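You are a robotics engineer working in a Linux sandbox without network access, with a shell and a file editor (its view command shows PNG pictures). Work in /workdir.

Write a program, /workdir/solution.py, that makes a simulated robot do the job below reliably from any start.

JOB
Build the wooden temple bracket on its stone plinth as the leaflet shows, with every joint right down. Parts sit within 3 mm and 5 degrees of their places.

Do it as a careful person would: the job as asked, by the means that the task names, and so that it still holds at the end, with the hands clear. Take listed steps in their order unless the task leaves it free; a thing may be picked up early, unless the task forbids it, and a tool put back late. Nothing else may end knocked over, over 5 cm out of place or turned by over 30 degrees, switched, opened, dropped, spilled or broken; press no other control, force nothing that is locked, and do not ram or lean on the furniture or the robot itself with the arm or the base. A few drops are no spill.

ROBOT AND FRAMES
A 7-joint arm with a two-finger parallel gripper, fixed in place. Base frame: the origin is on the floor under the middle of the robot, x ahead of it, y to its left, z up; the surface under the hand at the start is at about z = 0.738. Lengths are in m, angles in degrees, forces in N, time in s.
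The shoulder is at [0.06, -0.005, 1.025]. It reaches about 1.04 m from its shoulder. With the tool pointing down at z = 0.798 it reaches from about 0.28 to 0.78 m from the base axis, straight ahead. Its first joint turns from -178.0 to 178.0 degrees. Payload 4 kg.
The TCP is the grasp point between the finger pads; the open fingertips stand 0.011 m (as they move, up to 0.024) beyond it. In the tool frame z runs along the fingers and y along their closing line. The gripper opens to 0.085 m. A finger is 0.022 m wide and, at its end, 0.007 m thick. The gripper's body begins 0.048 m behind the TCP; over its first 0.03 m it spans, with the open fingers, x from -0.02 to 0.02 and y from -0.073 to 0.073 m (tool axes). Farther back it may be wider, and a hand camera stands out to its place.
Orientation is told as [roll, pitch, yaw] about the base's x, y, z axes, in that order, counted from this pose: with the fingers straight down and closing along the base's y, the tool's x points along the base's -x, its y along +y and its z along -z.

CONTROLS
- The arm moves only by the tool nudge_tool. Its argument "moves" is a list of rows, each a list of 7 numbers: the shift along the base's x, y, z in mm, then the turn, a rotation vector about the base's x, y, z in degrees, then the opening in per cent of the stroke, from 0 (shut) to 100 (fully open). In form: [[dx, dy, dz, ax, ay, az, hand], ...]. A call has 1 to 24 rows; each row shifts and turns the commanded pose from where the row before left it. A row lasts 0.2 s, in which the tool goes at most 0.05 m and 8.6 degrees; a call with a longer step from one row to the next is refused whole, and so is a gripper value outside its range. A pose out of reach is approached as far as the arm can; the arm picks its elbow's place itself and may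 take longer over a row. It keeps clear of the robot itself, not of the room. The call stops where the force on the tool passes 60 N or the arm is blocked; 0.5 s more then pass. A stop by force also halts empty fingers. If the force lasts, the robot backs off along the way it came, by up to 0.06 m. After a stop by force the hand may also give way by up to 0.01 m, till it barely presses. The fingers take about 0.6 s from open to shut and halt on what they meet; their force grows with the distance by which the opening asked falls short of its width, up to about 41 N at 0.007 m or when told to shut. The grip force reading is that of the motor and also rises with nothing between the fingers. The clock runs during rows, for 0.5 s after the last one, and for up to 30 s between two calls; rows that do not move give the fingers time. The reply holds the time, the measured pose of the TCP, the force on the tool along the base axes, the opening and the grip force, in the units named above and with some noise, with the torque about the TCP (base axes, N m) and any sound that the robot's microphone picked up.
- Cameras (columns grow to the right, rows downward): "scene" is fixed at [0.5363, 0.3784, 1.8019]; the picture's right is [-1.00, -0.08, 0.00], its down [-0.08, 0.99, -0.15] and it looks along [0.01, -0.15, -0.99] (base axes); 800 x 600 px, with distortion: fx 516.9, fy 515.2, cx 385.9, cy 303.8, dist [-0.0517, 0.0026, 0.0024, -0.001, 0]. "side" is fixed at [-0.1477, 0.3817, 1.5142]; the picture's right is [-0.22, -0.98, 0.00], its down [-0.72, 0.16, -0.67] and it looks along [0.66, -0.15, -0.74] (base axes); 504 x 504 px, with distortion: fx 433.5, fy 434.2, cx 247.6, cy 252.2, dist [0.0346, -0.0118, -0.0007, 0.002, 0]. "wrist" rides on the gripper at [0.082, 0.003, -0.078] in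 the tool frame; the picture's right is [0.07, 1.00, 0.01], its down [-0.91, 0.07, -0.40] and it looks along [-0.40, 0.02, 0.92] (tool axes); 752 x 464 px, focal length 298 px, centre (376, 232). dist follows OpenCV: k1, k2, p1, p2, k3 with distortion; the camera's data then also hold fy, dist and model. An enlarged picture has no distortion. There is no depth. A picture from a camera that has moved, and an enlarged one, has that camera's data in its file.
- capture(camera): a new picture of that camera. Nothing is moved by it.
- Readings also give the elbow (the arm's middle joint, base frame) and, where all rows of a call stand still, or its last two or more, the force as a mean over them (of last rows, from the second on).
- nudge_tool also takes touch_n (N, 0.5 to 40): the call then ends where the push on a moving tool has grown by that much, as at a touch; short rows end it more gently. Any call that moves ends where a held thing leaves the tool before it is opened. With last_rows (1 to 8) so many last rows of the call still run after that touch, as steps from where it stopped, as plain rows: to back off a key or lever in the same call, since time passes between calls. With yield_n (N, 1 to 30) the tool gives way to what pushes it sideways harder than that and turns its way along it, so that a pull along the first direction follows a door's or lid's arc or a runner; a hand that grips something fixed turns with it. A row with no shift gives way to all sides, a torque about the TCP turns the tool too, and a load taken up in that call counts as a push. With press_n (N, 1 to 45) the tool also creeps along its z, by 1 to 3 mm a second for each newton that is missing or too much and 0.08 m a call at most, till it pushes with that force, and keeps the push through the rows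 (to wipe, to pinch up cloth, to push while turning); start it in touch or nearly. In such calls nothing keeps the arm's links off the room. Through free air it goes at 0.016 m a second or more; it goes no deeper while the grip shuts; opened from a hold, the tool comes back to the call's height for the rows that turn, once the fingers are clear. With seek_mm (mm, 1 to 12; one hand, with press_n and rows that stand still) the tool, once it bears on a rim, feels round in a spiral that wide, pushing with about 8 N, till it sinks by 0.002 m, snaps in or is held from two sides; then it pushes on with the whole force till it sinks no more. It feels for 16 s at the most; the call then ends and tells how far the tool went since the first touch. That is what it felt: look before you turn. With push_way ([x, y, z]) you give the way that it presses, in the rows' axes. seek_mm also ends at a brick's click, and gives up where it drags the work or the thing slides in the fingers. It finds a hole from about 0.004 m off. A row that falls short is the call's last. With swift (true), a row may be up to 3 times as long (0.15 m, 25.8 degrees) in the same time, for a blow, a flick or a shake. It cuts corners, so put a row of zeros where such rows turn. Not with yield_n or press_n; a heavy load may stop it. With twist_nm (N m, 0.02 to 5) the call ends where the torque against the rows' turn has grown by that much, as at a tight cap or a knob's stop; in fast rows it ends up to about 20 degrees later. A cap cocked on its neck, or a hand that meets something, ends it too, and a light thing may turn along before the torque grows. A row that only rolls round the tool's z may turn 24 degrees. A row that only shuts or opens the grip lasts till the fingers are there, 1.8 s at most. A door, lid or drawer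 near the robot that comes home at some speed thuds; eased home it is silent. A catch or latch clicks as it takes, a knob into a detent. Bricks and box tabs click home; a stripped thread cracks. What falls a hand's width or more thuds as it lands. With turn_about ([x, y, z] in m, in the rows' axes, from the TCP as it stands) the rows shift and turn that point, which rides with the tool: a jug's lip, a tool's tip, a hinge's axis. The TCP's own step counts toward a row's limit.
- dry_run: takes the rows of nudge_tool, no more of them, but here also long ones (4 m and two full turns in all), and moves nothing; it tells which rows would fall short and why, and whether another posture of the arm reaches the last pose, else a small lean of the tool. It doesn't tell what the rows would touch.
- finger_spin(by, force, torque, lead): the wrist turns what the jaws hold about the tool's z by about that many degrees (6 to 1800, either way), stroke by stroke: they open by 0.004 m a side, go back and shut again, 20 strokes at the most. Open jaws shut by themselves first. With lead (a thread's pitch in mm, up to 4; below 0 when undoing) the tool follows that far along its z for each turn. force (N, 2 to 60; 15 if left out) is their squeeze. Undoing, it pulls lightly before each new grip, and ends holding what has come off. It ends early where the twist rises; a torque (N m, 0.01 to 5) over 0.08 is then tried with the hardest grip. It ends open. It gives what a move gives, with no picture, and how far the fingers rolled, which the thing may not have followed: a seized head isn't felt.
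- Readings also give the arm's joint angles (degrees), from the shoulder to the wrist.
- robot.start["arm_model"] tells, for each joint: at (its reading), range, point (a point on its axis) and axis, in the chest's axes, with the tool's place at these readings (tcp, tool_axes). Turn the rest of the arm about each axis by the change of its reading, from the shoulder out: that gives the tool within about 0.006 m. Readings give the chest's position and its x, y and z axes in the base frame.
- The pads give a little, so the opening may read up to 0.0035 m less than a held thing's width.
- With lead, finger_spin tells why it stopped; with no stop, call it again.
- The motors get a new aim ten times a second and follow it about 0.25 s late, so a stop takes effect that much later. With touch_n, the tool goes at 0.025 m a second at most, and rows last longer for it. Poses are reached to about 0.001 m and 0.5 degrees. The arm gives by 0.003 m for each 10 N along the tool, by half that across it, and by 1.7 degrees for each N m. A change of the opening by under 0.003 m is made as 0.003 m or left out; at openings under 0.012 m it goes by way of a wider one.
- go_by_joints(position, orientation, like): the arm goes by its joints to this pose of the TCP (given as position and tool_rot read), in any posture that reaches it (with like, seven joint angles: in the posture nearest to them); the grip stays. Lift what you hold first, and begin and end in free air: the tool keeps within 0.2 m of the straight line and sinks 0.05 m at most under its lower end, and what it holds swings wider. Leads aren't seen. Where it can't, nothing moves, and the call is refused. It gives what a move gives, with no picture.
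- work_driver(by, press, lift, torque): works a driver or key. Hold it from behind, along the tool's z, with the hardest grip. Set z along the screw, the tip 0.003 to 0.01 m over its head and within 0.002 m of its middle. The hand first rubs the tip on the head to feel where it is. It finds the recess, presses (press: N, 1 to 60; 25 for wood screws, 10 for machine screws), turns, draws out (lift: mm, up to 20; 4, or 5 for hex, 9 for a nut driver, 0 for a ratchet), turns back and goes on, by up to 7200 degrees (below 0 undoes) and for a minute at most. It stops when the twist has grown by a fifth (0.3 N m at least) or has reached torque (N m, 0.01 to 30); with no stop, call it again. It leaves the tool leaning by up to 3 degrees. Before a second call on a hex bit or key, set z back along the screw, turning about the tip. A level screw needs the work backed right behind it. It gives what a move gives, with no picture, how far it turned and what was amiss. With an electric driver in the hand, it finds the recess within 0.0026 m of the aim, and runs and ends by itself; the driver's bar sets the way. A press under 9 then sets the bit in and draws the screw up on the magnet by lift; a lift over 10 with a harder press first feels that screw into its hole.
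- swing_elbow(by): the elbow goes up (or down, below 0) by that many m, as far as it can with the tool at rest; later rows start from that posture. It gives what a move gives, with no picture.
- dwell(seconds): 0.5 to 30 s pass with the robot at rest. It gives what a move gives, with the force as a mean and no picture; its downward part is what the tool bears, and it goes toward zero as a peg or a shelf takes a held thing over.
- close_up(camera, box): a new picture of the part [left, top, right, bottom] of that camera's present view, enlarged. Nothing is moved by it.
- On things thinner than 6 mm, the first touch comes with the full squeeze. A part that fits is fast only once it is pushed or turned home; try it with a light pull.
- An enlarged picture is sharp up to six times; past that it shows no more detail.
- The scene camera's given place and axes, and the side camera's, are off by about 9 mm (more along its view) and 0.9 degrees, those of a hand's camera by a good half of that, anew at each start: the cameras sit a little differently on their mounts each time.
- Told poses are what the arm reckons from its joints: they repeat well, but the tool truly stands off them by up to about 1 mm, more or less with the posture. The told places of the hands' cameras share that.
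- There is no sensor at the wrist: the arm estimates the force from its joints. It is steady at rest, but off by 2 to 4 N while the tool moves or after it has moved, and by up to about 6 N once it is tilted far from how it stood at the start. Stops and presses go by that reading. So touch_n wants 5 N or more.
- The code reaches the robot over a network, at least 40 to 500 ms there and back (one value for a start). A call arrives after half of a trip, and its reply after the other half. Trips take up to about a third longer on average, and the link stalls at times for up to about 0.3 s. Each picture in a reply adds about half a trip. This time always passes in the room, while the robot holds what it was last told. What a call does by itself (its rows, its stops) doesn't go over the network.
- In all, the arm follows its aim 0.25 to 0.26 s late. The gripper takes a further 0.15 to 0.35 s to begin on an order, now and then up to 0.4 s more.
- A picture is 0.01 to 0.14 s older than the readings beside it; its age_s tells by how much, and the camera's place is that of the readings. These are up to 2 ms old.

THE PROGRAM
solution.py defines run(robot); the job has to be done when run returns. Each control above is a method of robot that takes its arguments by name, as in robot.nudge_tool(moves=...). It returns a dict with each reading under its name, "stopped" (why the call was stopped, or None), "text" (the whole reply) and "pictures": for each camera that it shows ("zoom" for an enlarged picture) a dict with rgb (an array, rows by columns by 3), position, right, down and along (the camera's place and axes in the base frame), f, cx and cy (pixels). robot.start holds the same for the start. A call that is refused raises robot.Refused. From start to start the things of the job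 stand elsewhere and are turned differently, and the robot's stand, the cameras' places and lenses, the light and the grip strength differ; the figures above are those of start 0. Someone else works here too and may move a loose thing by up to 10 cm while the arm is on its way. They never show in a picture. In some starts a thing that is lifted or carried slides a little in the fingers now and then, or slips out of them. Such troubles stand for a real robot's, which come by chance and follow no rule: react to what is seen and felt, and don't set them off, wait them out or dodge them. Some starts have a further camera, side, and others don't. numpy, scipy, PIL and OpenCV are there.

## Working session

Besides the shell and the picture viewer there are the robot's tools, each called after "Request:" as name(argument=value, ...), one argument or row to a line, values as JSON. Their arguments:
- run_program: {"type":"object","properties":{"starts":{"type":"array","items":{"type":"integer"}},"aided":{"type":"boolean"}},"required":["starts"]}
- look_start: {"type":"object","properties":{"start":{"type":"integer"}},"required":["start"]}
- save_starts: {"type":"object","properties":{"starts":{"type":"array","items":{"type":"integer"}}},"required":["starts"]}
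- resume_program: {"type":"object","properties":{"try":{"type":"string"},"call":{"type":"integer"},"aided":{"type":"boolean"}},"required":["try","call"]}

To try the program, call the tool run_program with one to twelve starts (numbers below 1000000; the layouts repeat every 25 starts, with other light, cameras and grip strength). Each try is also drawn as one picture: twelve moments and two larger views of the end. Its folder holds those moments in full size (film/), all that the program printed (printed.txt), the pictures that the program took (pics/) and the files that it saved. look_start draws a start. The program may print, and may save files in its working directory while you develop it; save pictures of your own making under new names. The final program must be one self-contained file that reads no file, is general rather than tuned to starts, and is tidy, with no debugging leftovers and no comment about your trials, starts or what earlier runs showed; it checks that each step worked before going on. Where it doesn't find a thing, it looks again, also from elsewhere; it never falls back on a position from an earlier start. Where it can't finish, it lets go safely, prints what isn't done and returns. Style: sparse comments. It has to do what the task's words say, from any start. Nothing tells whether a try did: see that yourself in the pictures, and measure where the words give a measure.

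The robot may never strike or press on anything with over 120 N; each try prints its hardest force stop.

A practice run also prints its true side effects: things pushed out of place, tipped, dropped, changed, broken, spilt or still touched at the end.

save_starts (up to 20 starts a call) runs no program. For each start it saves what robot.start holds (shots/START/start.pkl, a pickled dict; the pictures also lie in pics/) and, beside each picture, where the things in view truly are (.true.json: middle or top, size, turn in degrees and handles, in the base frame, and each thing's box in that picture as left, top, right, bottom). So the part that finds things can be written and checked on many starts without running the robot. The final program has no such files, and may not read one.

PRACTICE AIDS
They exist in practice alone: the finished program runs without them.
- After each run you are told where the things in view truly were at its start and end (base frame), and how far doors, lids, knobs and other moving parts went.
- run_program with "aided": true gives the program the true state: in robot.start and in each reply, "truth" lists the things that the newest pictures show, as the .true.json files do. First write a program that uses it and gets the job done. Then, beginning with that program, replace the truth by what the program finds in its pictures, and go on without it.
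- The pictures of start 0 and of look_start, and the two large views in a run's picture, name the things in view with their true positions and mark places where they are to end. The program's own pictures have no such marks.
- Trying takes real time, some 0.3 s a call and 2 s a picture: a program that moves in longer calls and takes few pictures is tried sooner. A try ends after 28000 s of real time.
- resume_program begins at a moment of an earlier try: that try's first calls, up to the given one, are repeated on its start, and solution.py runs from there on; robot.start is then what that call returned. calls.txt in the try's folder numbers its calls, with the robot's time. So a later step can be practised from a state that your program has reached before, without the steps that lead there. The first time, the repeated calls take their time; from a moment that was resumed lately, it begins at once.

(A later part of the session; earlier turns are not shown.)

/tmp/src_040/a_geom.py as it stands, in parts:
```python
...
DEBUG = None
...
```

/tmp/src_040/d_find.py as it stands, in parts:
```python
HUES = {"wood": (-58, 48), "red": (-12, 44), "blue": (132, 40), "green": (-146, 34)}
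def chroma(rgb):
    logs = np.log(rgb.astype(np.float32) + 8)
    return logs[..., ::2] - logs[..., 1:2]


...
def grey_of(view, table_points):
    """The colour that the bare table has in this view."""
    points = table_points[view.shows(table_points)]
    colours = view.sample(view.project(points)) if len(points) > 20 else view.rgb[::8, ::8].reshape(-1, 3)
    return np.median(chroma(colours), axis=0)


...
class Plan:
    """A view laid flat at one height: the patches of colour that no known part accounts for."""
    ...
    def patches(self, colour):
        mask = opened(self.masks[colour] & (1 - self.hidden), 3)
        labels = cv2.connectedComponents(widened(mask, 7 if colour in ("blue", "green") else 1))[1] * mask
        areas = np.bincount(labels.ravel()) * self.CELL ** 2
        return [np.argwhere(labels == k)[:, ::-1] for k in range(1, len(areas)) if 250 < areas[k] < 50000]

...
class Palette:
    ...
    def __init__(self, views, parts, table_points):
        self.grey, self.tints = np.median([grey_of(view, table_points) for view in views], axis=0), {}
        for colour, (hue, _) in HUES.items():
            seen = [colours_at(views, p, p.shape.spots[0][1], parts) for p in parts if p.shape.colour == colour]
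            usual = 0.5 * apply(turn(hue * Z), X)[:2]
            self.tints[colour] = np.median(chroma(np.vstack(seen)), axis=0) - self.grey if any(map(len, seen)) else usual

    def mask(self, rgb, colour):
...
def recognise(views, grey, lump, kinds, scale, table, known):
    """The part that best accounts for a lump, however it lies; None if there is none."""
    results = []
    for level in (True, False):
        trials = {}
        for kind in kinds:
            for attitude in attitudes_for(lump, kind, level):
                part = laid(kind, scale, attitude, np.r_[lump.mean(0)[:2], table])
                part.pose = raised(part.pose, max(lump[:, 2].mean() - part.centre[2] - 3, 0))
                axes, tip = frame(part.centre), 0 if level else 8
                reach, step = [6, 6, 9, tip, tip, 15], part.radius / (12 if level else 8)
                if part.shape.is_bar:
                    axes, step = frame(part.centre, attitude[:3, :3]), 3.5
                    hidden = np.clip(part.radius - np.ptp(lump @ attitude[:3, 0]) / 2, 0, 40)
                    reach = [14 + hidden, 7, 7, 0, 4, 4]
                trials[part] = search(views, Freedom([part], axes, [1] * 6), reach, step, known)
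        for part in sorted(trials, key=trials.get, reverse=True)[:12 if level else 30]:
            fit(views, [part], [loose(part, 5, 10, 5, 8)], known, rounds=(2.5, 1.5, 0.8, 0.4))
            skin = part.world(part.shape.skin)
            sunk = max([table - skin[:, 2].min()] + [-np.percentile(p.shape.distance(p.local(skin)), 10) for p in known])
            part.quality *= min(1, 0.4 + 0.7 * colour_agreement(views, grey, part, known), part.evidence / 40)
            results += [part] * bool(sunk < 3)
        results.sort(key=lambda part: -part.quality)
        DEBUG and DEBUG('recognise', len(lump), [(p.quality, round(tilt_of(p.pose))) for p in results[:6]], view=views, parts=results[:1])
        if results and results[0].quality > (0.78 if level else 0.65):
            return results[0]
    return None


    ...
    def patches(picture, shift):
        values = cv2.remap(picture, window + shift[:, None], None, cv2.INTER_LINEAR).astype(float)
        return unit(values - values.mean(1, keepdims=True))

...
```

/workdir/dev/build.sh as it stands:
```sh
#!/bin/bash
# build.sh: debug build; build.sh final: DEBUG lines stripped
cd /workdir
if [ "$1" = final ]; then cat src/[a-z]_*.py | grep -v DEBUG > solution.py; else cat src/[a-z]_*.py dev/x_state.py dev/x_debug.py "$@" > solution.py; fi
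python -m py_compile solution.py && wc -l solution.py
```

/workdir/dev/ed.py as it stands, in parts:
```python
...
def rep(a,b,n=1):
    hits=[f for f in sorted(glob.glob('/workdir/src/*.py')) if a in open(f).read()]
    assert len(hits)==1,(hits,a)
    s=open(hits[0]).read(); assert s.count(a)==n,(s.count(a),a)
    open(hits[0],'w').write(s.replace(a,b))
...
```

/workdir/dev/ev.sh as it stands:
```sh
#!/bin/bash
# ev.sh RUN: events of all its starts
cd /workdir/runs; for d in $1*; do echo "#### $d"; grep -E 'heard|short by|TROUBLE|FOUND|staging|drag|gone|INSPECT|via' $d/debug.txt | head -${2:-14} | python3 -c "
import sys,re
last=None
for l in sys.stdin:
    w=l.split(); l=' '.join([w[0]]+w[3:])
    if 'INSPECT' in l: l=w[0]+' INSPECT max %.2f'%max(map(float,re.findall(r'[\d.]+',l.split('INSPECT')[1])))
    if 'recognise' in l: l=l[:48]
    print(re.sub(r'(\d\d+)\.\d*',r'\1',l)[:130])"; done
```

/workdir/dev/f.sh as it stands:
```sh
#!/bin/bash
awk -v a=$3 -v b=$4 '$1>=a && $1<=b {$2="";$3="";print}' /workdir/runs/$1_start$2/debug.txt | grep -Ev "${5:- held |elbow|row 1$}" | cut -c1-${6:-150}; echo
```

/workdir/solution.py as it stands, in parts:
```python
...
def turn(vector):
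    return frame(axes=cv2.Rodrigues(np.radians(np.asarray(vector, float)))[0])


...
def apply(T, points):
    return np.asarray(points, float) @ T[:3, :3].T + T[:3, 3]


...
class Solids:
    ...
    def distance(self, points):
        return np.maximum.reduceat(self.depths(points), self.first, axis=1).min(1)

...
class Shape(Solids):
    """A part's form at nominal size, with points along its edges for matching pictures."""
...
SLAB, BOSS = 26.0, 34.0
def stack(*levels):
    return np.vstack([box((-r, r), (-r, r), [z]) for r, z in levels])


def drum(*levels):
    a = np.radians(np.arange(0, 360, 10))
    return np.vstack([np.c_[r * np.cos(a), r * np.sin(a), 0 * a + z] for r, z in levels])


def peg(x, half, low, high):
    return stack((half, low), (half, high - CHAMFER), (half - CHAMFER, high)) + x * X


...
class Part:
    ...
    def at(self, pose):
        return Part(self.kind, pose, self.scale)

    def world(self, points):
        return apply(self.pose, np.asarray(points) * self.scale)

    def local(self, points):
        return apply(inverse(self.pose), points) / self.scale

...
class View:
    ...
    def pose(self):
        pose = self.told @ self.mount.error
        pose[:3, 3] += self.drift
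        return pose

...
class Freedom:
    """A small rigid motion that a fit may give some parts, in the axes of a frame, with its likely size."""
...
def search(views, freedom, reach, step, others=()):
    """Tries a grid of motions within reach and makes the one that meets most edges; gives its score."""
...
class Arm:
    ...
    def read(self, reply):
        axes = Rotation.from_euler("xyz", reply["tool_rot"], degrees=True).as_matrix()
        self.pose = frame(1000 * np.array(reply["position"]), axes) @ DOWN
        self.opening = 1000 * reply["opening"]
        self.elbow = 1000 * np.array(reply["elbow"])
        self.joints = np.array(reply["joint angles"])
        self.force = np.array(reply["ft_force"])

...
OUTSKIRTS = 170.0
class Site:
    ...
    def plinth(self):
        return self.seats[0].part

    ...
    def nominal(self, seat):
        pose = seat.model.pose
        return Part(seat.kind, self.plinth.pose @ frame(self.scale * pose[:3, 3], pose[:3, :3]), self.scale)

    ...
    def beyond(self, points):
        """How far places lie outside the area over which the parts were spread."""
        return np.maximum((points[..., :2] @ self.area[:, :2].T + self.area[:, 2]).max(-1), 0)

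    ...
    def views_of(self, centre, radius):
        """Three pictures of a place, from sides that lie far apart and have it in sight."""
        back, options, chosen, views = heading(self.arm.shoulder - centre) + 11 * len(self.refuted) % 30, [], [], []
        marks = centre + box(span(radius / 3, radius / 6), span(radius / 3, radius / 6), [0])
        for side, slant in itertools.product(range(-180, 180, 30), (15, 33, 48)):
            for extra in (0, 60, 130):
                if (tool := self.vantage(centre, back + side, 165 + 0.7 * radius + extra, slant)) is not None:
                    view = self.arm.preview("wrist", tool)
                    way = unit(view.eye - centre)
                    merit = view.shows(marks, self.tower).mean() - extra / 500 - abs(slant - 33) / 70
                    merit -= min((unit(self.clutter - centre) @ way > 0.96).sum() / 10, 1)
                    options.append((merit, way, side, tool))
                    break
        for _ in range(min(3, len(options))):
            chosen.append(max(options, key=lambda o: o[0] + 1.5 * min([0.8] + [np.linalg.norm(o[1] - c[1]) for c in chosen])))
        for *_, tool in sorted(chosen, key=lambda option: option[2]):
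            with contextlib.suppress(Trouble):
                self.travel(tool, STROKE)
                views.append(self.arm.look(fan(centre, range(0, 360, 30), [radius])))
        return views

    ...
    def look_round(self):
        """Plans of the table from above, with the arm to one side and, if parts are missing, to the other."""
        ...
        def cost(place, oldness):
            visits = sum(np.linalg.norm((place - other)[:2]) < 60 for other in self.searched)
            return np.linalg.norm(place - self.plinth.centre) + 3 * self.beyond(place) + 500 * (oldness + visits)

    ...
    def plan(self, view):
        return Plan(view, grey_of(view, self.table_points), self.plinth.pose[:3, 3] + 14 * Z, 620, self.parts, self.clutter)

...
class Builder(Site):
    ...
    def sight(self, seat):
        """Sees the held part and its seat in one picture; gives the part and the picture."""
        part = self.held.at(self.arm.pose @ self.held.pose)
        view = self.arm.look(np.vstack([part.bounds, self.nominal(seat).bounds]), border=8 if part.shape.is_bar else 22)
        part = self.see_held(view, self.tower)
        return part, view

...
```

```bash
cd /workdir; sed -n 1931,2346p solution.py
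```

```text
        marks = grasp.part.at(grasp.hold).world(marks)
        return not shape.is_bar or ((marks[:, 0] > 12) & view.shows(marks + 12 * X)).any()

    def free_spots(self, space, grasp, attitude):
        """Places on the table where a part can be set down from this grasp, the nearest first."""
        kind, centre, opening = grasp.part.kind, self.plinth.pose[:3, 3], grasp.width + 4
        if space.sunk(laid(kind, self.scale, attitude, centre).pose @ inverse(grasp.hold), opening, 0.3):
            return
        spots = centre + box(span(400, 20), span(400, 20), [0])
        away, out = np.linalg.norm(spots - centre, axis=1), np.linalg.norm((spots - self.arm.shoulder)[:, :2], axis=1)
        room = cKDTree(space.points[:, :2]).query(spots[:, :2])[0]
        costs = np.linalg.norm(spots - grasp.part.centre, axis=1) + 0.3 * away + 0.7 * np.abs(out - 560)
        costs -= 5 * np.minimum(room, grasp.part.radius + 40)
        good = (self.beyond(spots) == 0) & (away > 170) & (out < 740) & (room > 24)
        for spot in spots[good][np.argsort(costs[good])][:60]:
            for yaw in sorted(span(165, 15), key=abs):
                part = laid(kind, self.scale, turn(yaw * Z) @ attitude, spot)
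                tool, hull = part.pose @ inverse(grasp.hold), envelope(kind, self.scale)
                poses = [tool, frame(sweep(tool)) @ tool] if sweep(tool).any() else [tool]
                if (all(space.workable(pose, 40) is not None for pose in poses)
                        and not space.passage(hull, frame(sweep(tool) / 4) @ part.pose, 14, 500 * Z)
                        and not space.passage(hull, frame(sweep(tool) / 2) @ part.pose, 14, 500 * Z)
                        and not any(space.blocked(raised(pose, 5), opening, 5) for pose in poses)):
                    yield part

    def plan_staging(self, part, also=()):
        """A grasp and a place on the table where the part lies more upright, or can be taken better."""
        space = self.space(part)
        seat = next(seat for seat in self.seats if seat.kind == part.kind and not seat.part)

        def rights(grasp):
            there = laid(part.kind, self.scale, grasp.attitudes()[0], self.plinth.pose[:3, 3])
            return (tilt_of(there.pose) < tilt_of(grasp.part.pose) - 20 and self.picking(space, grasp)
                    and not space.sunk(there.pose @ inverse(grasp.hold), grasp.width + 4, 0.3))

        def handy(there):
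            if self.is_ready(there):
                grasp = self.plan_direct(there, seat, part, also)[1]
                return grasp and grasp.way[2] == 1
            gains = stuck or tilt_of(there.pose) < tilt_of(part.pose) - 20
            return abs(wrap(tilt_of(there.pose), 90)) > 20 or gains and any(map(rights, grasps(there)))

        def judge(grasp):
            if cost := self.picking(space, grasp):
                for attitude in grasp.attitudes()[:1 if self.is_ready(part) else None]:
                    for there in filter(handy, itertools.islice(self.free_spots(space, grasp, attitude), 0, 60, 5)):
                        return cost + (tilt_of(attitude) - tilt_of(grasp.attitudes()[0])) / 4, there
            return None

        options = [grasp for grasp in grasps(part) if grasp.attitudes()]
        stuck = self.is_ready(part) or self.is_aloft(part) or not any(map(rights, options))
        for grasp in options:
            grasp.cost += tilt_of(grasp.attitudes()[0]) / 4
        return cheapest(options, judge)

    def locate(self, part):
        """Looks closely at a loose part."""
        view = self.arm.look(part.bounds, border=22)
        twins, others = [part.at(part.pose), part.at(part.pose)], [p for p in self.parts if p is not part]
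        for twin, reach in zip(twins, (1.2, 7)):
            search([view], loose(twin, 1, 1), [reach, reach, 0, 0, 0, 3 if part.shape.is_bar else 10], 1.2, others)
            fit([view], [twin], [loose(twin, 3, 5, 0.5, 0.1)], others)
        twin = max(twins, key=lambda p: p.quality)
        if twin.quality < 0.7:
            raise Trouble(f"the {part.kind} is not where it was")
        part.pose = twin.pose

    def see_held(self, view, others=()):
        """Measures how the part sits in the fingers."""
        tool, held = self.arm.pose, self.held
        if self.arm.opening < 4:
            raise Trouble(f"the {held.kind} has slipped out")
        pads = tool @ frame((fingertip(self.arm.opening) - 7) * Z)
        spin = 4 if held.kind == "column" else 0
        trials = []
        for reach, pitch in ((1.5, 0), (9, 0), (9, -9), (9, 9), (12, -20), (12, 20)):
            part = held.at(pads @ turn(pitch * Y) @ inverse(pads) @ tool @ held.pose)
            search([view], Freedom([part], pads, [1] * 6), [reach, 1, reach, 0, min(reach, 6), 0], reach / 9 + 0.6, others)
            fit([view], [part], [Freedom([part], pads, [1, 0.5, 1, 0.15, 1, 0.25]),
                                 Freedom([part], part.pose, [0, 0, 0, 0, 0, spin])], others)
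            trials.append(part)
            if part.quality > 0.8:
                break
        part = max(trials, key=lambda p: p.quality + 0.05 * (p is trials[0]))
        if part.quality < 0.55:
            raise Trouble(f"the {held.kind} does not sit right in the fingers")
        held.pose = inverse(tool) @ part.pose
        return part

    def take_hold(self, grasp, clear):
        """Comes to a part from that far off and grips it."""
        arm, part, hover = self.arm, grasp.part, grasp.depth + HOVER
        self.travel(grasp.backed(clear), grasp.width + 2 * grasp.gap)
        try:
            if clear > hover:
                arm.home_in(grasp.backed(hover), 2, pace=15)
            self.locate(part)
            arm.home_in(grasp.backed(grasp.depth + 8), 0.8)
            if not arm.follow([grasp.tool], pace=4, touch_n=9):
                raise Trouble(f"the fingers met something at the {part.kind}")
            arm.grip(0)
            if not -4.5 < arm.opening - grasp.width < 2:
                arm.grip(max(arm.opening, grasp.width) + 2 * grasp.gap)
                raise Trouble(f"the fingers missed the {part.kind}")
        except Trouble:
            if part in self.loose:
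                self.lose(part)
            self.shunned.append(grasp.tool)
            arm.follow([grasp.backed(clear)], pace=15)
            raise

    def pick(self, grasp):
        arm, part, upward = self.arm, grasp.part, grasp.way[2] == 1
        clear = grasp.depth + HOVER if upward else DRAW
        self.take_hold(grasp, clear)
        self.loose.remove(part)
        self.held, self.width = part.at(grasp.hold), arm.opening
        if not arm.follow([grasp.backed(14 if self.is_ready(part) and upward else clear)], pace=7):
            raise Trouble(f"the {part.kind} did not come up")

    def rise(self, height, pace):
        poses = [self.arm.leaned(raised(self.arm.aim, z), 25) for z in np.linspace(0, height, 6)[1:]]
        self.arm.follow([pose for pose in poses if pose is not None], pace=pace, rest=1)

    def set_down(self, there):
        arm, tool = self.arm, there.pose @ inverse(self.held.pose)
        self.travel(raised(tool, 22))
        with contextlib.suppress(Trouble):
            self.see_held(arm.look(self.held.at(arm.pose @ self.held.pose).bounds), self.parts)
        tool, space = there.pose @ inverse(self.held.pose), self.space()
        if arm.opening < 4 or space.workable(tool, 22) is None or space.blocked(tool, self.width + 4, -1):
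            raise Trouble(f"the {there.kind} has slid in the fingers")
        arm.home_in(raised(tool, 14), 1.5)
        arm.follow([raised(tool, -0.5)], pace=2, rest=1, touch_n=8)
        if sweep(tool).any():
            arm.follow([frame(sweep(tool)) @ arm.aim], arm.opening + 4, pace=9)
        else:
            arm.grip(arm.opening + 10)
        self.held = None
        self.rise(35, 10)
        self.loose.append(there)
        if not self.is_ready(there):
            self.lose(there)

    def match_tower(self, view, seats, others):
        """The woodwork as a picture shows it; empty unless it, and the parts in these seats, are in place."""
        twins = {seat: seat.part.at(seat.part.pose) for seat in self.seats[len(self.tower) > 1:] if seat.part}
        others = [*others, *self.loose] + [self.plinth] * (len(self.tower) > 1)
        group, axis = list(twins.values()), frame(self.plinth.centre)
        search([view], Freedom(group, axis, [1] * 6), [2.8, 2.8, 0, 0, 0, 0], 0.7, others)
        self.fit_tower([view], twins, [Freedom(group, axis, [0.7, 0.7, 0, 0, 0, 0.05])], others)
        amiss = any(p.quality < 0.8 * p.shape.fair_match and p.evidence > 25 for s, p in twins.items() if s in seats)
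        return {} if amiss or sum(p.evidence * (p.shape.fair_match - p.quality) for p in group) > 8 else twins

    def see_tower(self, view, seats, others=()):
        twins = self.match_tower(view, seats, others)
        for seat, twin in twins.items():
            seat.part.pose = twin.pose
        return bool(twins)

    def sight(self, seat):
        """Sees the held part and its seat in one picture; gives the part and the picture."""
        part = self.held.at(self.arm.pose @ self.held.pose)
        view = self.arm.look(np.vstack([part.bounds, self.nominal(seat).bounds]), border=8 if part.shape.is_bar else 22)
        part = self.see_held(view, self.tower)
        return part, view

    def goal(self, seat, like=None):
        """The target, turned that way round which suits the present hold, or else most like the given pose."""
        placing = self.placing(self.space(), self.held.pose, self.width, seat, 0.0, 13, like)
        if not placing:
            raise Trouble(f"the {seat.kind} can't be seated as it is held")
        return self.held.at(nearest(alike(self.target(seat)), placing[1]))

    def over(self, pose, height):
        tool = self.arm.leaned(raised(pose @ inverse(self.held.pose), height), 19, pose[:3, 3] + height * Z)
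        if tool is None:
            raise Trouble("the seat is out of reach")
        return tool

    def approach(self, seat):
        """Comes over the seat; a broad part stays a little back, so that the camera sees the tenon."""
        goal, space = self.goal(seat), self.space()
        tool = self.over(goal.pose, seat.entry * self.scale + 16)
        back = frame(-(goal.shape.high[0] + 8) * unit(tool[:3, 0] * (1, 1, 0))) @ tool
        if seat.step <= 3 and space.workable(back, 0) is not None and not space.blocked(back, self.width, 3, self.held):
            tool = back
        self.travel(tool)
        part, view = self.sight(seat)
        if not self.see_tower(view, seat.joints, [part]):
            self.doubt = True
            raise Trouble("the tower is not as it was")

    def eased(self, seat, goal):
        """The goal, brought towards square, so that the joints below come to the middle of their play."""
        nominal, shift = self.nominal(seat), self.shift_of(10) if "beam" in seat.kind else self.shift_of(2) / 2
        step = inverse(goal) @ frame(shift) @ nearest(alike(nominal), goal)
        limits = np.array([2.5, 0.4, 0] if seat.kind == "green beam" else [1, 1, 0] if seat.central else [0.4, 0.4, 0])
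        return goal @ frame(np.clip(step[:3, 3], -limits, limits)) @ turn(np.clip(turn_of(step)[2], -0.5, 0.5) * Z)

    def lower(self, seat, offset):
        """One try at the joint, that far off its middle; tells whether the part went right down."""
        arm, entry, bite = self.arm, seat.entry * self.scale, seat.bite * self.scale
        for _ in range(3):
            goal, before = self.goal(seat, arm.pose @ self.held.pose), self.held.bounds
            start = goal.pose @ frame(np.r_[offset, 0])
            arm.follow([self.over(start, entry + 8)], pace=15)
            arm.home_in(self.over(start, entry + 3), 0.6)
            self.sight(seat)
            if np.abs(apply(arm.pose, self.held.bounds) - apply(arm.pose, before)).max(0) @ (1, 1, 0.4) < 1:
                break
        outward = np.copysign(1, start[:3, 1] @ (goal.centre - self.plinth.centre))
        poses = [self.over(start @ frame((along, outward * across, 0)) @ turn(yaw * Z), height)
                 for along, across, height, yaw in (weaving if seat.kind == "green beam" else circling)(bite)]
        end = self.eased(seat, goal.pose)
        arm.follow(poses + [self.over(end, 1), self.over(end, 0)], pace=3,
                   touch_n=14 if seat.central else 8, rest=1)
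        part, view = self.sight(seat)
        return part.centre[2] - goal.centre[2] < 2.5 and self.match_tower(view, seat.joints, [part])

    def insert(self, seat):
        arm = self.arm
        for _ in range(3):
            self.approach(seat)
            seat.tries += 1
            if self.lower(seat, fan(np.zeros(3), [135 * seat.tries], [0.8 * (seat.tries > 2)])[0, :2]):
                break
            self.rise(seat.entry + 8, 4)
        else:
            self.doubt = True
            raise Trouble(f"the {seat.kind} does not go down")
        part, target = self.held.at(arm.pose @ self.held.pose), self.target(seat).pose
        arm.grip(arm.opening + 7)
        yaw = heading(nearest(alike(part), target)[:, 0])
        self.held, seat.part = None, part.at(frame(target[:3, 3]) @ turn(yaw * Z))
        self.rise(32, 10)
        self.check_seat(seat)

    def check_seat(self, seat):
        part = seat.part
        view = self.arm.look(part.bounds, border=8 if part.shape.is_bar else 25)
        if not (self.see_tower(view, [seat, *seat.joints]) and self.sits(part, [view])):
            self.doubt = True
            raise Trouble(f"the {seat.kind} does not sit right")
        # One of a green beam's laps is behind the hand, so it takes a look from all round.
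        self.doubt = seat.kind == "green beam"

    def worst_offset(self):
        return max(np.linalg.norm(seat.part.centre - self.nominal(seat).centre) for seat in self.seats)

    def true_up(self):
        """The play of the joints adds up, so the top is slid back over the plinth's middle by its long green arm."""
        def judge(grasp):
            if space.workable(grasp.tool, 50) is not None:
                grasp.gap = space.room(grasp.tool, grasp.width, None, 500 * Z)
            return grasp.gap and (8 / grasp.gap ** 2, None)

        self.truings, self.doubt = self.truings + 1, True
        arm, part = self.arm, next(part for part in self.tower if part.kind == "long green arm")
        space, shift = self.space(part), (self.shift_of(10) + self.shift_of(12)) * (-0.5, -0.5, 0)
        if grasp := cheapest(grasps(part), judge)[1]:
            self.take_hold(grasp, grasp.depth + HOVER)
            try:
                arm.home_in(frame(shift) @ grasp.tool, 0.5, pace=1)
            finally:
                arm.grip(arm.opening + 8)
                self.rise(50, 10)

    def candidates(self, kind):
        return sorted((part for part in self.loose if part.kind == kind),
                      key=lambda part: np.linalg.norm((part.centre - self.plinth.centre)[:2]))

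    def make_room(self):
        """Moves a part aside that the growing tower would shut in; tells whether there was one."""
        later = [seat for seat in self.seats if not seat.part]
        for k, seat in list(enumerate(later))[1:]:
            also = [self.nominal(other) for other in later[:k]]
            for part in self.candidates(seat.kind)[sum(p.kind == seat.kind for p in also):][:1]:
                space = self.space(part, also)
                if not any(self.picking(space, grasp) and grasp.way[2] == 1 for grasp in grasps(part)):
                    if self.stage(part, also):
                        return True
        self.rearranged = False
        return False

    def stage(self, part, also=()):
        _, grasp, there = self.plan_staging(part, also)
        if grasp:
            self.doubt = self.is_aloft(part)
            self.pick(grasp)
            self.set_down(there)
        return bool(grasp)

    def plan_drag(self, part):
        space = self.space(part)
        spots = part.world(part.shape.spots[0][1])
        top = np.r_[part.centre[:2], spots[np.linalg.norm((spots - part.centre)[:, :2], axis=1) < 16, 2].max()]
        inward = heading(self.arm.shoulder - top)
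        tools = [pointing(top, inward + yaw, pitch) @ frame((11 * (pitch > 0), 0, -fingertip(0)))
                 for pitch in (0, 20, 40, 55) for yaw in sorted(span(150, 30), key=abs)]
        tools = [tool for tool in tools if space.workable(tool, 30) is not None and not space.blocked(tool, 0, 1)]
        for length, way in itertools.product((35, 70, 120), sorted(span(165, 15), key=abs)):
            shift = fan(np.zeros(3), [inward + way], [length])[0]
            there = part.at(frame(shift) @ part.pose)
            if abs(way) > 45 and self.beyond(there.centre):
                continue
            if space.passage(envelope(part.kind, part.scale), part.pose, -2, shift):
                continue
            for tool in tools:
                if space.workable(frame(shift) @ tool, 30) is not None and not space.blocked(tool, 0, 1, ray=shift):
                    if any(self.picking(space, grasp) for grasp in grasps(there)):
                        return tool, shift
                    break
        return None

    def drag(self, part):
        """Draws a part that can't be gripped into the open, with the shut fingers on its top."""
        arm, plan = self.arm, self.plan_drag(part)
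        if plan:
            tool, shift = plan
            self.travel(raised(tool, 25), 0)
            arm.follow([raised(tool, -6)], pace=3, touch_n=7)
            arm.follow([arm.aim] * 6 + [frame(shift) @ arm.aim], pace=5, press_n=8, push_way=[0, 0, -1])
            arm.aim = arm.pose
            self.rise(30, 10)
            self.lose(part)
        return bool(plan)

    def handle(self, part, seat):
        """Seats a part, or else brings it a step nearer to that; tells whether there was a way."""
        if self.buried(part):
            return False
        grasp = part.kind == seat.kind and not self.is_aloft(part) and self.plan_direct(part, seat)[1]
        if not grasp:
            return self.stage(part)
        self.pick(grasp)
        self.insert(seat)
        return True

    def work_towards(self, seat):
        wanted = self.candidates(seat.kind)
        fallen = sorted((part for part in self.loose if not self.is_ready(part)), key=lambda part: -part.centre[2])
        neighbours = (other for part in wanted for other in self.loose if gap_between(part, other) < 16)
        if not (any(self.handle(part, seat) for part in fallen)
                or self.rearranged and self.make_room()
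                or any(self.handle(part, seat) for part in wanted if part not in fallen)
                or any(self.stage(other) for other in neighbours if other not in wanted + fallen)
                or any(self.drag(part) for part in wanted + fallen if not self.is_aloft(part))):
            for part in wanted:
                self.lose(part)
            self.hints.append(self.plinth.centre)
            raise Trouble(f"no {seat.kind} can be {'got at' if wanted else 'found'}")

    def put_aside(self):
        grasp = Grasp(self.held.at(self.arm.pose @ self.held.pose), self.arm.pose, self.width, 0, 0)
        for attitude in grasp.attitudes():
            for there in self.free_spots(self.space(), grasp, attitude):
                return self.set_down(there)
        raise Trouble(f"there is no room to put the {self.held.kind} down")

    def free_hand(self):
        if self.held:
            self.arm.follow([], rest=4)
            if self.arm.opening > 4:
                return self.put_aside()
            self.hints.append(apply(self.arm.pose, self.held.centre))
            self.held = None

    def recover(self):
        self.free_hand()
        if self.doubt:
            self.check_tower()
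        if self.hints or self.searching:
            self.find_missing()

    def withdraw(self):
        arm = self.arm
        for _ in range(2):
                self.free_hand()
        if self.held:
            arm.follow([raised(arm.aim, self.table - arm.aim[2, 3])], pace=5, touch_n=7)
            arm.grip(arm.opening + 10)
            self.held = None
            self.rise(60, 10)
            self.travel(self.lookout(45), STROKE)

    def build(self):
        tallest, stalled, reason = 0, 0, None
        while stalled < PATIENCE:
            seat = next((seat for seat in self.seats if not seat.part), None)
            try:
                if self.area is None:
                    self.survey()
                elif self.held or self.doubt or self.hints or self.searching:
                    self.recover()
                elif seat:
                    self.work_towards(seat)
                elif self.worst_offset() > SLACK and self.truings < 3:
                    self.true_up()
                else:
                    break
            except Exception as trouble:
                reason = trouble
            stalled = 0 if len(self.tower) > tallest else stalled + 1
            tallest = max(tallest, len(self.tower))
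        self.withdraw()
        if left := [f"{seat.kind} (step {seat.step})" for seat in self.seats if not seat.part]:
            print(f"Not done: {', '.join(left)}. The last trouble: {reason}.")
        elif self.worst_offset() > 3:
            print(f"Not done: a part sits {self.worst_offset():.1f} mm off its place.")


def run(robot):
    Builder(Arm(robot)).build()
```

```bash
cd /workdir; cat > /tmp/unused.py <<'E'
import ast,re,collections
s=open('solution.py').read()
t=ast.parse(s)
names=collections.Counter(re.findall(r'[A-Za-z_]\w*',s))
for n in ast.walk(t):
    if isinstance(n,(ast.FunctionDef,ast.ClassDef)) and names[n.name]<2: print('unused def',n.name)
for n in t.body:
    if isinstance(n,ast.Assign):
        for x in ast.walk(n.targets[0]):
            if isinstance(x,ast.Name) and names[x.id]<2: print('unused const',x.id)
    if isinstance(n,(ast.Import,ast.ImportFrom)):
        for a in n.names:
            if names[a.asname or a.name]<2: print('unused import',a.name)
# attributes stored but never loaded
st=set();ld=set()
for n in ast.walk(t):
    if isinstance(n,ast.Attribute):
        (st if isinstance(n.ctx,ast.Store) else ld).add(n.attr)
print('attr never read',st-ld)
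# unused locals/args
for f in ast.walk(t):
    if isinstance(f,ast.FunctionDef):
        S={x.id for x in ast.walk(f) if isinstance(x,ast.Name) and isinstance(x.ctx,ast.Store)}|{a.arg for a in f.args.args}
        L={x.id for x in ast.walk(f) if isinstance(x,ast.Name) and isinstance(x.ctx,ast.Load)}
        u=S-L-{'_','self'}
        if u: print(f.name,f.lineno,u)
for i,l in enumerate(s.split('\n'),1):
    if len(l)>120: print(i,len(l))
E
python /tmp/unused.py; dev/ev.sh 044 2>&1 | cut -c1-200 | head -80
```

```text
unused def run
attr never read {'force'}
columns 499 {'trace'}
columns 542 {'trace', 'world'}
237 122
1002 121
1092 123
1107 122
1129 121
1431 121
1633 126
1832 122
1835 121
1838 124
1930 124
2008 123
#### 044_start1034
443 INSPECT max 1.14
#### 044_start1055
414 INSPECT max 1.40
#### 044_start1066
54 === staging blue beam [473 322 747] 0.00 ([390 220 747] 0.00 7 10 15 [0. 0. 1.])
274 TROUBLE the fingers missed the grooved block
290 FOUND grooved block [380 117 747] 0.82 0.89 0.87
476 INSPECT max 1.94
#### 044_start1071
183 TROUBLE the grooved block is not where it was
204 FOUND grooved block [614 398 745 ] 0.85 0.25 0.31
440 INSPECT max 1.60
#### 044_start68
418 INSPECT max 1.39
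#### 044_start72
430 INSPECT max 1.52
#### 044_start73
412 INSPECT max 1.52
#### 044_start74
116 TROUBLE the hand was stopped on its way
132 FOUND short green arm [144 490 761] 0.95 0.53 0.78
440 INSPECT max 1.74
#### 044_start75
116 FOUND grooved block [750 140 748] 0.85 0.47 0.65
116 === staging green beam [491 379 747] 0.00 ([725 -18 747] 0.00 4.50 12 15 [0. 0. 1.])
354 TROUBLE the grooved block is not where it was
369 FOUND grooved block [824 64 748] 0.92 0.35 0.62
514 INSPECT max 1.96
#### 044_start76
276 TROUBLE the long green arm does not sit right
443 INSPECT max 1.06
#### 044_start77
56 === staging green beam [390 470 743] 0.00 ([533 236 743] 0.00 7 12 15 [0. 0. 1.])
93 TROUBLE the large cross block is not where it was
115 FOUND large cross block [416 212 748] 0.86 0.50 0.54
212 TROUBLE the grooved block can't be seated as it is held
307 TROUBLE retry long green arm
500 INSPECT max 1.97
#### 044_start78
236 TROUBLE the long green arm is not where it was
259 FOUND long green arm [455 387 763] 0.92 0.27 0.50
259 === staging blue beam [453 437 758] 0.00 None
438 INSPECT max 2.17
```

```bash
cd /workdir; ls; ls dev; ls runs | tail -15; ls shots | head -5; ls shots/1000 shots/1000/pics; df -h /workdir | tail -1
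```

```text
__pycache__
dev
pics
runs
shots
solution.py
src
start0
base0.py
build.sh
cal.py
calls.py
clear.py
e.py
ed.py
ev.sh
f.sh
known0.pkl
known1.pkl
known12.pkl
known13.pkl
known16.pkl
known22.pkl
known4.pkl
known6.pkl
known7.pkl
known9.pkl
lapsim.py
lib.py
mont.py
prof.py
resume.sh
t1.py
t2.py
t3.py
t4.py
t5.py
t6.py
t7.py
t8.py
t9.py
x_collect.py
x_debug.py
x_elbow.py
x_hand.py
x_roll.py
x_roll2.py
x_roll3.py
x_state.py
x_trials.py
039_start69
039_start70
039_start71
044_start1034
044_start1055
044_start1066
044_start1071
044_start68
044_start72
044_start73
044_start74
044_start75
044_start76
044_start77
044_start78
0
1
10
1000
1001
shots/1000:
pics
start.pkl

shots/1000/pics:
000_scene.json
000_scene.png
000_scene.true.json
000_side.json
000_side.png
000_side.true.json
000_wrist.json
000_wrist.png
000_wrist.true.json
/dev/vda        252G   14G   68G  17% /
```

```bash
cd /workdir; grep -n "\.force" src/*.py dev/x_debug.py dev/x_state.py; cat dev/ed.py; for n in 237 1002 1092 1107 1129 1431 1633 1832 1835 1838 1930 2008; do sed -n ${n}p solution.py; done
```

```text
src/c_arm.py:45:        self.force = np.array(reply["ft_force"])
src/c_arm.py:93:                DEBUG and DEBUG('stopped', reply['stopped'], self.force)
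src/g_build.py:175:            DEBUG and DEBUG('gripped', arm.opening, grasp.width, arm.force)
src/g_build.py:241:        DEBUG and DEBUG('  sight', (lambda T: (T[:3, 3], turn_of(T)))(inverse(nearest(alike(self.target(seat)), part.pose)) @ part.pose), 'F', self.arm.force)
import glob
def rep(a,b,n=1):
    hits=[f for f in sorted(glob.glob('/workdir/src/*.py')) if a in open(f).read()]
    assert len(hits)==1,(hits,a)
    s=open(hits[0]).read(); assert s.count(a)==n,(s.count(a),a)
    open(hits[0],'w').write(s.replace(a,b))
def redef(name,new):
    """replace a def (any indent) by name"""
    import re
    hits=[]
    for f in sorted(glob.glob('/workdir/src/*.py')):
        L=open(f).read().split('\n')
        for i,l in enumerate(L):
            if re.match(r'\s*(def|class) '+name+r'[(:]',l): hits.append((f,L,i))
    assert len(hits)==1,(name,len(hits))
    f,L,i=hits[0]; ind=len(L[i])-len(L[i].lstrip()); j=i+1
    while j<len(L) and (not L[j].strip() or len(L[j])-len(L[j].lstrip())>ind): j+=1
    while not L[j-1].strip(): j-=1
    if not new:
        while j<len(L)-1 and not L[j].strip(): j+=1
    open(f,'w').write('\n'.join(L[:i]+(new.strip('\n').split('\n') if new else [])+L[j:]))
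    "plinth": Shape("stone", 90, [stack((64.7, 2), (64.7, SLAB)), drum((34, SLAB), (34, 29.3), (33.4, 30.3), (26, BOSS))],
            self.tints[colour] = np.median(chroma(np.vstack(seen)), axis=0) - self.grey if any(map(len, seen)) else usual
    return [part.world(part.shape.skin) for part in sorted(best, key=lambda part: part.quality)[-1:] if part.quality > 0.3]
            for spin in np.arange(0, shape.symmetry, step) for yaw in range(0, 360 if tilt % 180 else shape.symmetry, 30)]
            sunk = max([table - skin[:, 2].min()] + [-np.percentile(p.shape.distance(p.local(skin)), 10) for p in known])
        shifts = [seat.part.centre - self.nominal(seat).centre for seat in self.seats if seat.step == step and seat.part]
            chosen.append(max(options, key=lambda o: o[0] + 1.5 * min([0.8] + [np.linalg.norm(o[1] - c[1]) for c in chosen])))
                  for plan in self.look_round() for colour in filter(self.wanted, HUES) for patch in plan.patches(colour)]
        return [place for place, _ in sorted(places, key=lambda option: cost(*option)) if self.beyond(place) < OUTSKIRTS]
        return Plan(view, grey_of(view, self.table_points), self.plinth.pose[:3, 3] + 14 * Z, 620, self.parts, self.clutter)
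        marks = shape.points[shape.sharp & (np.abs(shape.ways[:, 1]) > 0.9) & (shape.points[:, 2] > shape.body.high[2] - 1)]
            search([view], Freedom([part], pads, [1] * 6), [reach, 1, reach, 0, min(reach, 6), 0], reach / 9 + 0.6, others)
```

```bash
cd /workdir/dev; cat > e.py <<'E'
from ed import *
rep('''        self.force = np.array(reply["ft_force"])''','''        self.force = np.array(reply["ft_force"])  # DEBUG''')
rep('''    "plinth": Shape("stone", 90, [stack((64.7, 2), (64.7, SLAB)), drum((34, SLAB), (34, 29.3), (33.4, 30.3), (26, BOSS))],
                    [peg(0, 8, BOSS, 48)]),''','''    "plinth": Shape("stone", 90, [stack((64.7, 2), (64.7, SLAB)),
                                  drum((34, SLAB), (34, 29.3), (33.4, 30.3), (26, BOSS))], [peg(0, 8, BOSS, 48)]),''')
rep('''            usual = 0.5 * apply(turn(hue * Z), X)[:2]
            self.tints[colour] = np.median(chroma(np.vstack(seen)), axis=0) - self.grey if any(map(len, seen)) else usual
''','''            if any(map(len, seen)):
                self.tints[colour] = np.median(chroma(np.vstack(seen)), axis=0) - self.grey
            else:
                self.tints[colour] = 0.5 * apply(turn(hue * Z), X)[:2]
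''')
rep('''    return [part.world(part.shape.skin) for part in sorted(best, key=lambda part: part.quality)[-1:] if part.quality > 0.3]''',
'''    best.sort(key=lambda part: part.quality)
    return [part.world(part.shape.skin) for part in best[-1:] if part.quality > 0.3]''')
rep('''            for spin in np.arange(0, shape.symmetry, step) for yaw in range(0, 360 if tilt % 180 else shape.symmetry, 30)]''',
'''            for spin in np.arange(0, shape.symmetry, step)
            for yaw in range(0, 360 if tilt % 180 else shape.symmetry, 30)]''')
rep('''            sunk = max([table - skin[:, 2].min()] + [-np.percentile(p.shape.distance(p.local(skin)), 10) for p in known])''',
'''            gaps = [skin[:, 2].min() - table] + [np.percentile(p.shape.distance(p.local(skin)), 10) for p in known]''')
rep('''bool(sunk < 3)''','''bool(min(gaps) > -3)''')
rep('''        shifts = [seat.part.centre - self.nominal(seat).centre for seat in self.seats if seat.step == step and seat.part]
        return np.mean(shifts or [0 * Z], axis=0)''','''        seats = [seat for seat in self.seats if seat.step == step and seat.part]
        return np.mean([seat.part.centre - self.nominal(seat).centre for seat in seats] or [0 * Z], axis=0)''')
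rep('''        """Three pictures of a place, from sides that lie far apart and have it in sight."""
''','''        """Three pictures of a place, from sides that lie far apart and have it in sight."""
        def worth(option):
            return option[0] + 1.5 * min([0.8] + [np.linalg.norm(option[1] - other[1]) for other in chosen])

''')
rep('''            chosen.append(max(options, key=lambda o: o[0] + 1.5 * min([0.8] + [np.linalg.norm(o[1] - c[1]) for c in chosen])))''',
'''            chosen.append(max(options, key=worth))''')
rep('''                  for plan in self.look_round() for colour in filter(self.wanted, HUES) for patch in plan.patches(colour)]''',
'''                  for plan in self.look_round() for colour in filter(self.wanted, HUES)
                  for patch in plan.patches(colour)]''')
rep('''        return [place for place, _ in sorted(places, key=lambda option: cost(*option)) if self.beyond(place) < OUTSKIRTS]''',
'''        places.sort(key=lambda option: cost(*option))
        return [place for place, _ in places if self.beyond(place) < OUTSKIRTS]''')
rep('''        return Plan(view, grey_of(view, self.table_points), self.plinth.pose[:3, 3] + 14 * Z, 620, self.parts, self.clutter)''',
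'''        centre = self.plinth.pose[:3, 3] + 14 * Z
        return Plan(view, grey_of(view, self.table_points), centre, 620, self.parts, self.clutter)''')
rep('''        marks = shape.points[shape.sharp & (np.abs(shape.ways[:, 1]) > 0.9) & (shape.points[:, 2] > shape.body.high[2] - 1)]
        marks = grasp.part.at(grasp.hold).world(marks)''','''        across, on_top = np.abs(shape.ways[:, 1]) > 0.9, shape.points[:, 2] > shape.body.high[2] - 1
        marks = grasp.part.at(grasp.hold).world(shape.points[shape.sharp & across & on_top])''')
rep('''            search([view], Freedom([part], pads, [1] * 6), [reach, 1, reach, 0, min(reach, 6), 0], reach / 9 + 0.6, others)''',
'''            slide = [reach, 1, reach, 0, min(reach, 6), 0]
            search([view], Freedom([part], pads, [1] * 6), slide, reach / 9 + 0.6, others)''')
E
python e.py; cd ..; grep -n "sunk" src/d_find.py; dev/build.sh final; python /tmp/unused.py; grep -n "#" solution.py
```

```text
2356 solution.py
unused def run
attr never read set()
columns 499 {'trace'}
columns 542 {'world', 'trace'}
431:        # A bevelled edge shows its farther lip as the outline where the bevel itself is in sight.
740:        # The commanded pose creeps on long ways, so the reckoning leans on the reading.
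782:        # An enlarged picture has a colour cast of its own, so all of the hand's pictures are taken as such.
1295:        # A bar that is only nipped can be tipped half over on its edge, and pushed the rest of the way.
1316:        # Off the middle, the fingers miss an arm's notch and the camera sees a beam's end.
1439:        # A part that is unaccounted for may lie anywhere on the tower.
2185:        # One of a green beam's laps is behind the hand, so it takes a look from all round.
```

```bash
cd /workdir; dev/f.sh 044 76 262 290 | cut -c1-220; echo; dev/f.sh 044 77 200 225 | cut -c1-220; echo; dev/f.sh 044 1066 262 292 | cut -c1-220
```

```text
263   gripped 17.60 17.79 [-1.3 -0.2 1.8]
267   sight ([ 1.27 -0.36 39.09] [ 0.05 0.01 -0.13]) F [-0.6 0.3 0.6]
267   tower [-0.47 -0.19 -0. ] 0.81 (0.60 0.71 0.00 0.90)
270   sight ([-0.07 -0.05 26.09] [ 0.03 -0.01 0.04]) F [-0.6 0.2 1.7]
273   sight ([ 0.45 -0.52 0.62] [ 0.09 -0.09 0.51]) F [-1.1 1.2 1. ]
273   tower [ 0.34 -0.19 -0. ] 0.86 (0.61 0.89 0.00 0.89)
276   tower [-0.14 -0.38 -0. ] 0.87 (0.96 0.30 0.93 0.91 0.87)
276   TROUBLE the long green arm does not sit right
284   fitted 0.75 [ 0.09 0.22 -0. ] ([-0.16 0.82 0.82] [-0. -0.22 0.54] [ 0.16 -0.6 0.38]) (0.49 0.80 0.98 0.88 0.92 0.88 0.88 0.83 0.97 0.86 0.89 0.8
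284   sits long green arm 0.88 569.25 [ 0.02 -0.02 -0.02] 0.10
284   === plan grooved block [ 621.04 -152.69 744.09] (7 14.82 15.00 [-3.52 0. 30.77])
286   locate grooved block [0.02 0.29 0.12] 0.96
289   gripped 29.60 29.65 [-0.4 0.5 2.1]


200   sight ([ 0.29 -0.57 0.22] [ 0.03 -0.12 0.12]) F [-0.9 -0.8 0.3]
200   tower [ 0.3 0.42 -0. ] 0.99 (1.00)
203   tower [ 0.26 1.02 -0. ] 0.98 (0.97 0.93)
203   sits grooved block 0.97 101.75 [ 0.04 -0.13 -0.46] -0.27
203   SEATED grooved block [-1.1 0.4 0. ] 0.21
203   === plan grooved block [697.88 383.62 743.23] (7 10.75 15.00 [-4.51 0. 34.52])
206   locate grooved block [-0.23 -0.22 -0.03] 0.94
209   gripped 29.30 29.30 [-1.1 1.3 0. ]
212   sight ([-0.25 -0.49 22.5 ] [-0.62 0. 0.38]) F [-1. 0.9 -1.4]
212   tower [-0.25 -0.58 -0. ] 0.94 (0.99)
212   TROUBLE the grooved block can't be seated as it is held
213   opening 29.30 29.30 [508. 458.9 915.1]
219   === plan grooved block [613.11 276.18 743.23] (7 14.65 15.00 [-3.5 0. 30.74])
222   locate grooved block [-0.4 0.9 -0.06] 0.95
225   gripped 29.30 29.30 [-0.4 0.7 -1.1]


262   sight ([-1.08 -0.57 1.1 ] [-0.19 0.09 -0.02]) F [ 0. 0.1 -1.1]
262   tower [-0.58 -0.53 -0. ] 0.82 (0.76 0.91 0.00 0.94)
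265   tower [-0.35 -0.52 -0. ] 0.85 (0.96 0.49 0.83 0.92 0.88)
265   sits long green arm 0.96 166.00 [-0.03 0.06 -0.39] -0.16
265   SEATED long green arm [-0.64 -0.73 -0. ] -0.13
265   === plan grooved block [439.09 112.42 747.28] (7 15.87 15.00 [-3.61 0. 30.91])
268   locate grooved block [0.38 0.43 0. ] 0.94
272   gripped 0.00 31.75 [-0.2 -0.8 0.4]
274   TROUBLE the fingers missed the grooved block
274   examine [439.47 112.85 747.28] (grooved block)
290   recognise 3084 ((0.82 1) (0.82 1) (0.52 176) (0.51 176) (0.45 169) (0.39 58))
290   FOUND grooved block [380.91 117.3 747.79] 0.82 0.89 0.87
290   === plan grooved block [668.73 29.37 747.28] (7 15.87 15.00 [-3.61 0. 30.91])
292   locate grooved block [-0.1 1.23 0.05] 0.98
```

```bash
cd /workdir; cp -r src /tmp/src_045; cp solution.py /tmp/final_045.py; grep -c DEBUG solution.py; grep -n "open(\|truth\|pickle\|imwrite" solution.py
```

```text
0
```

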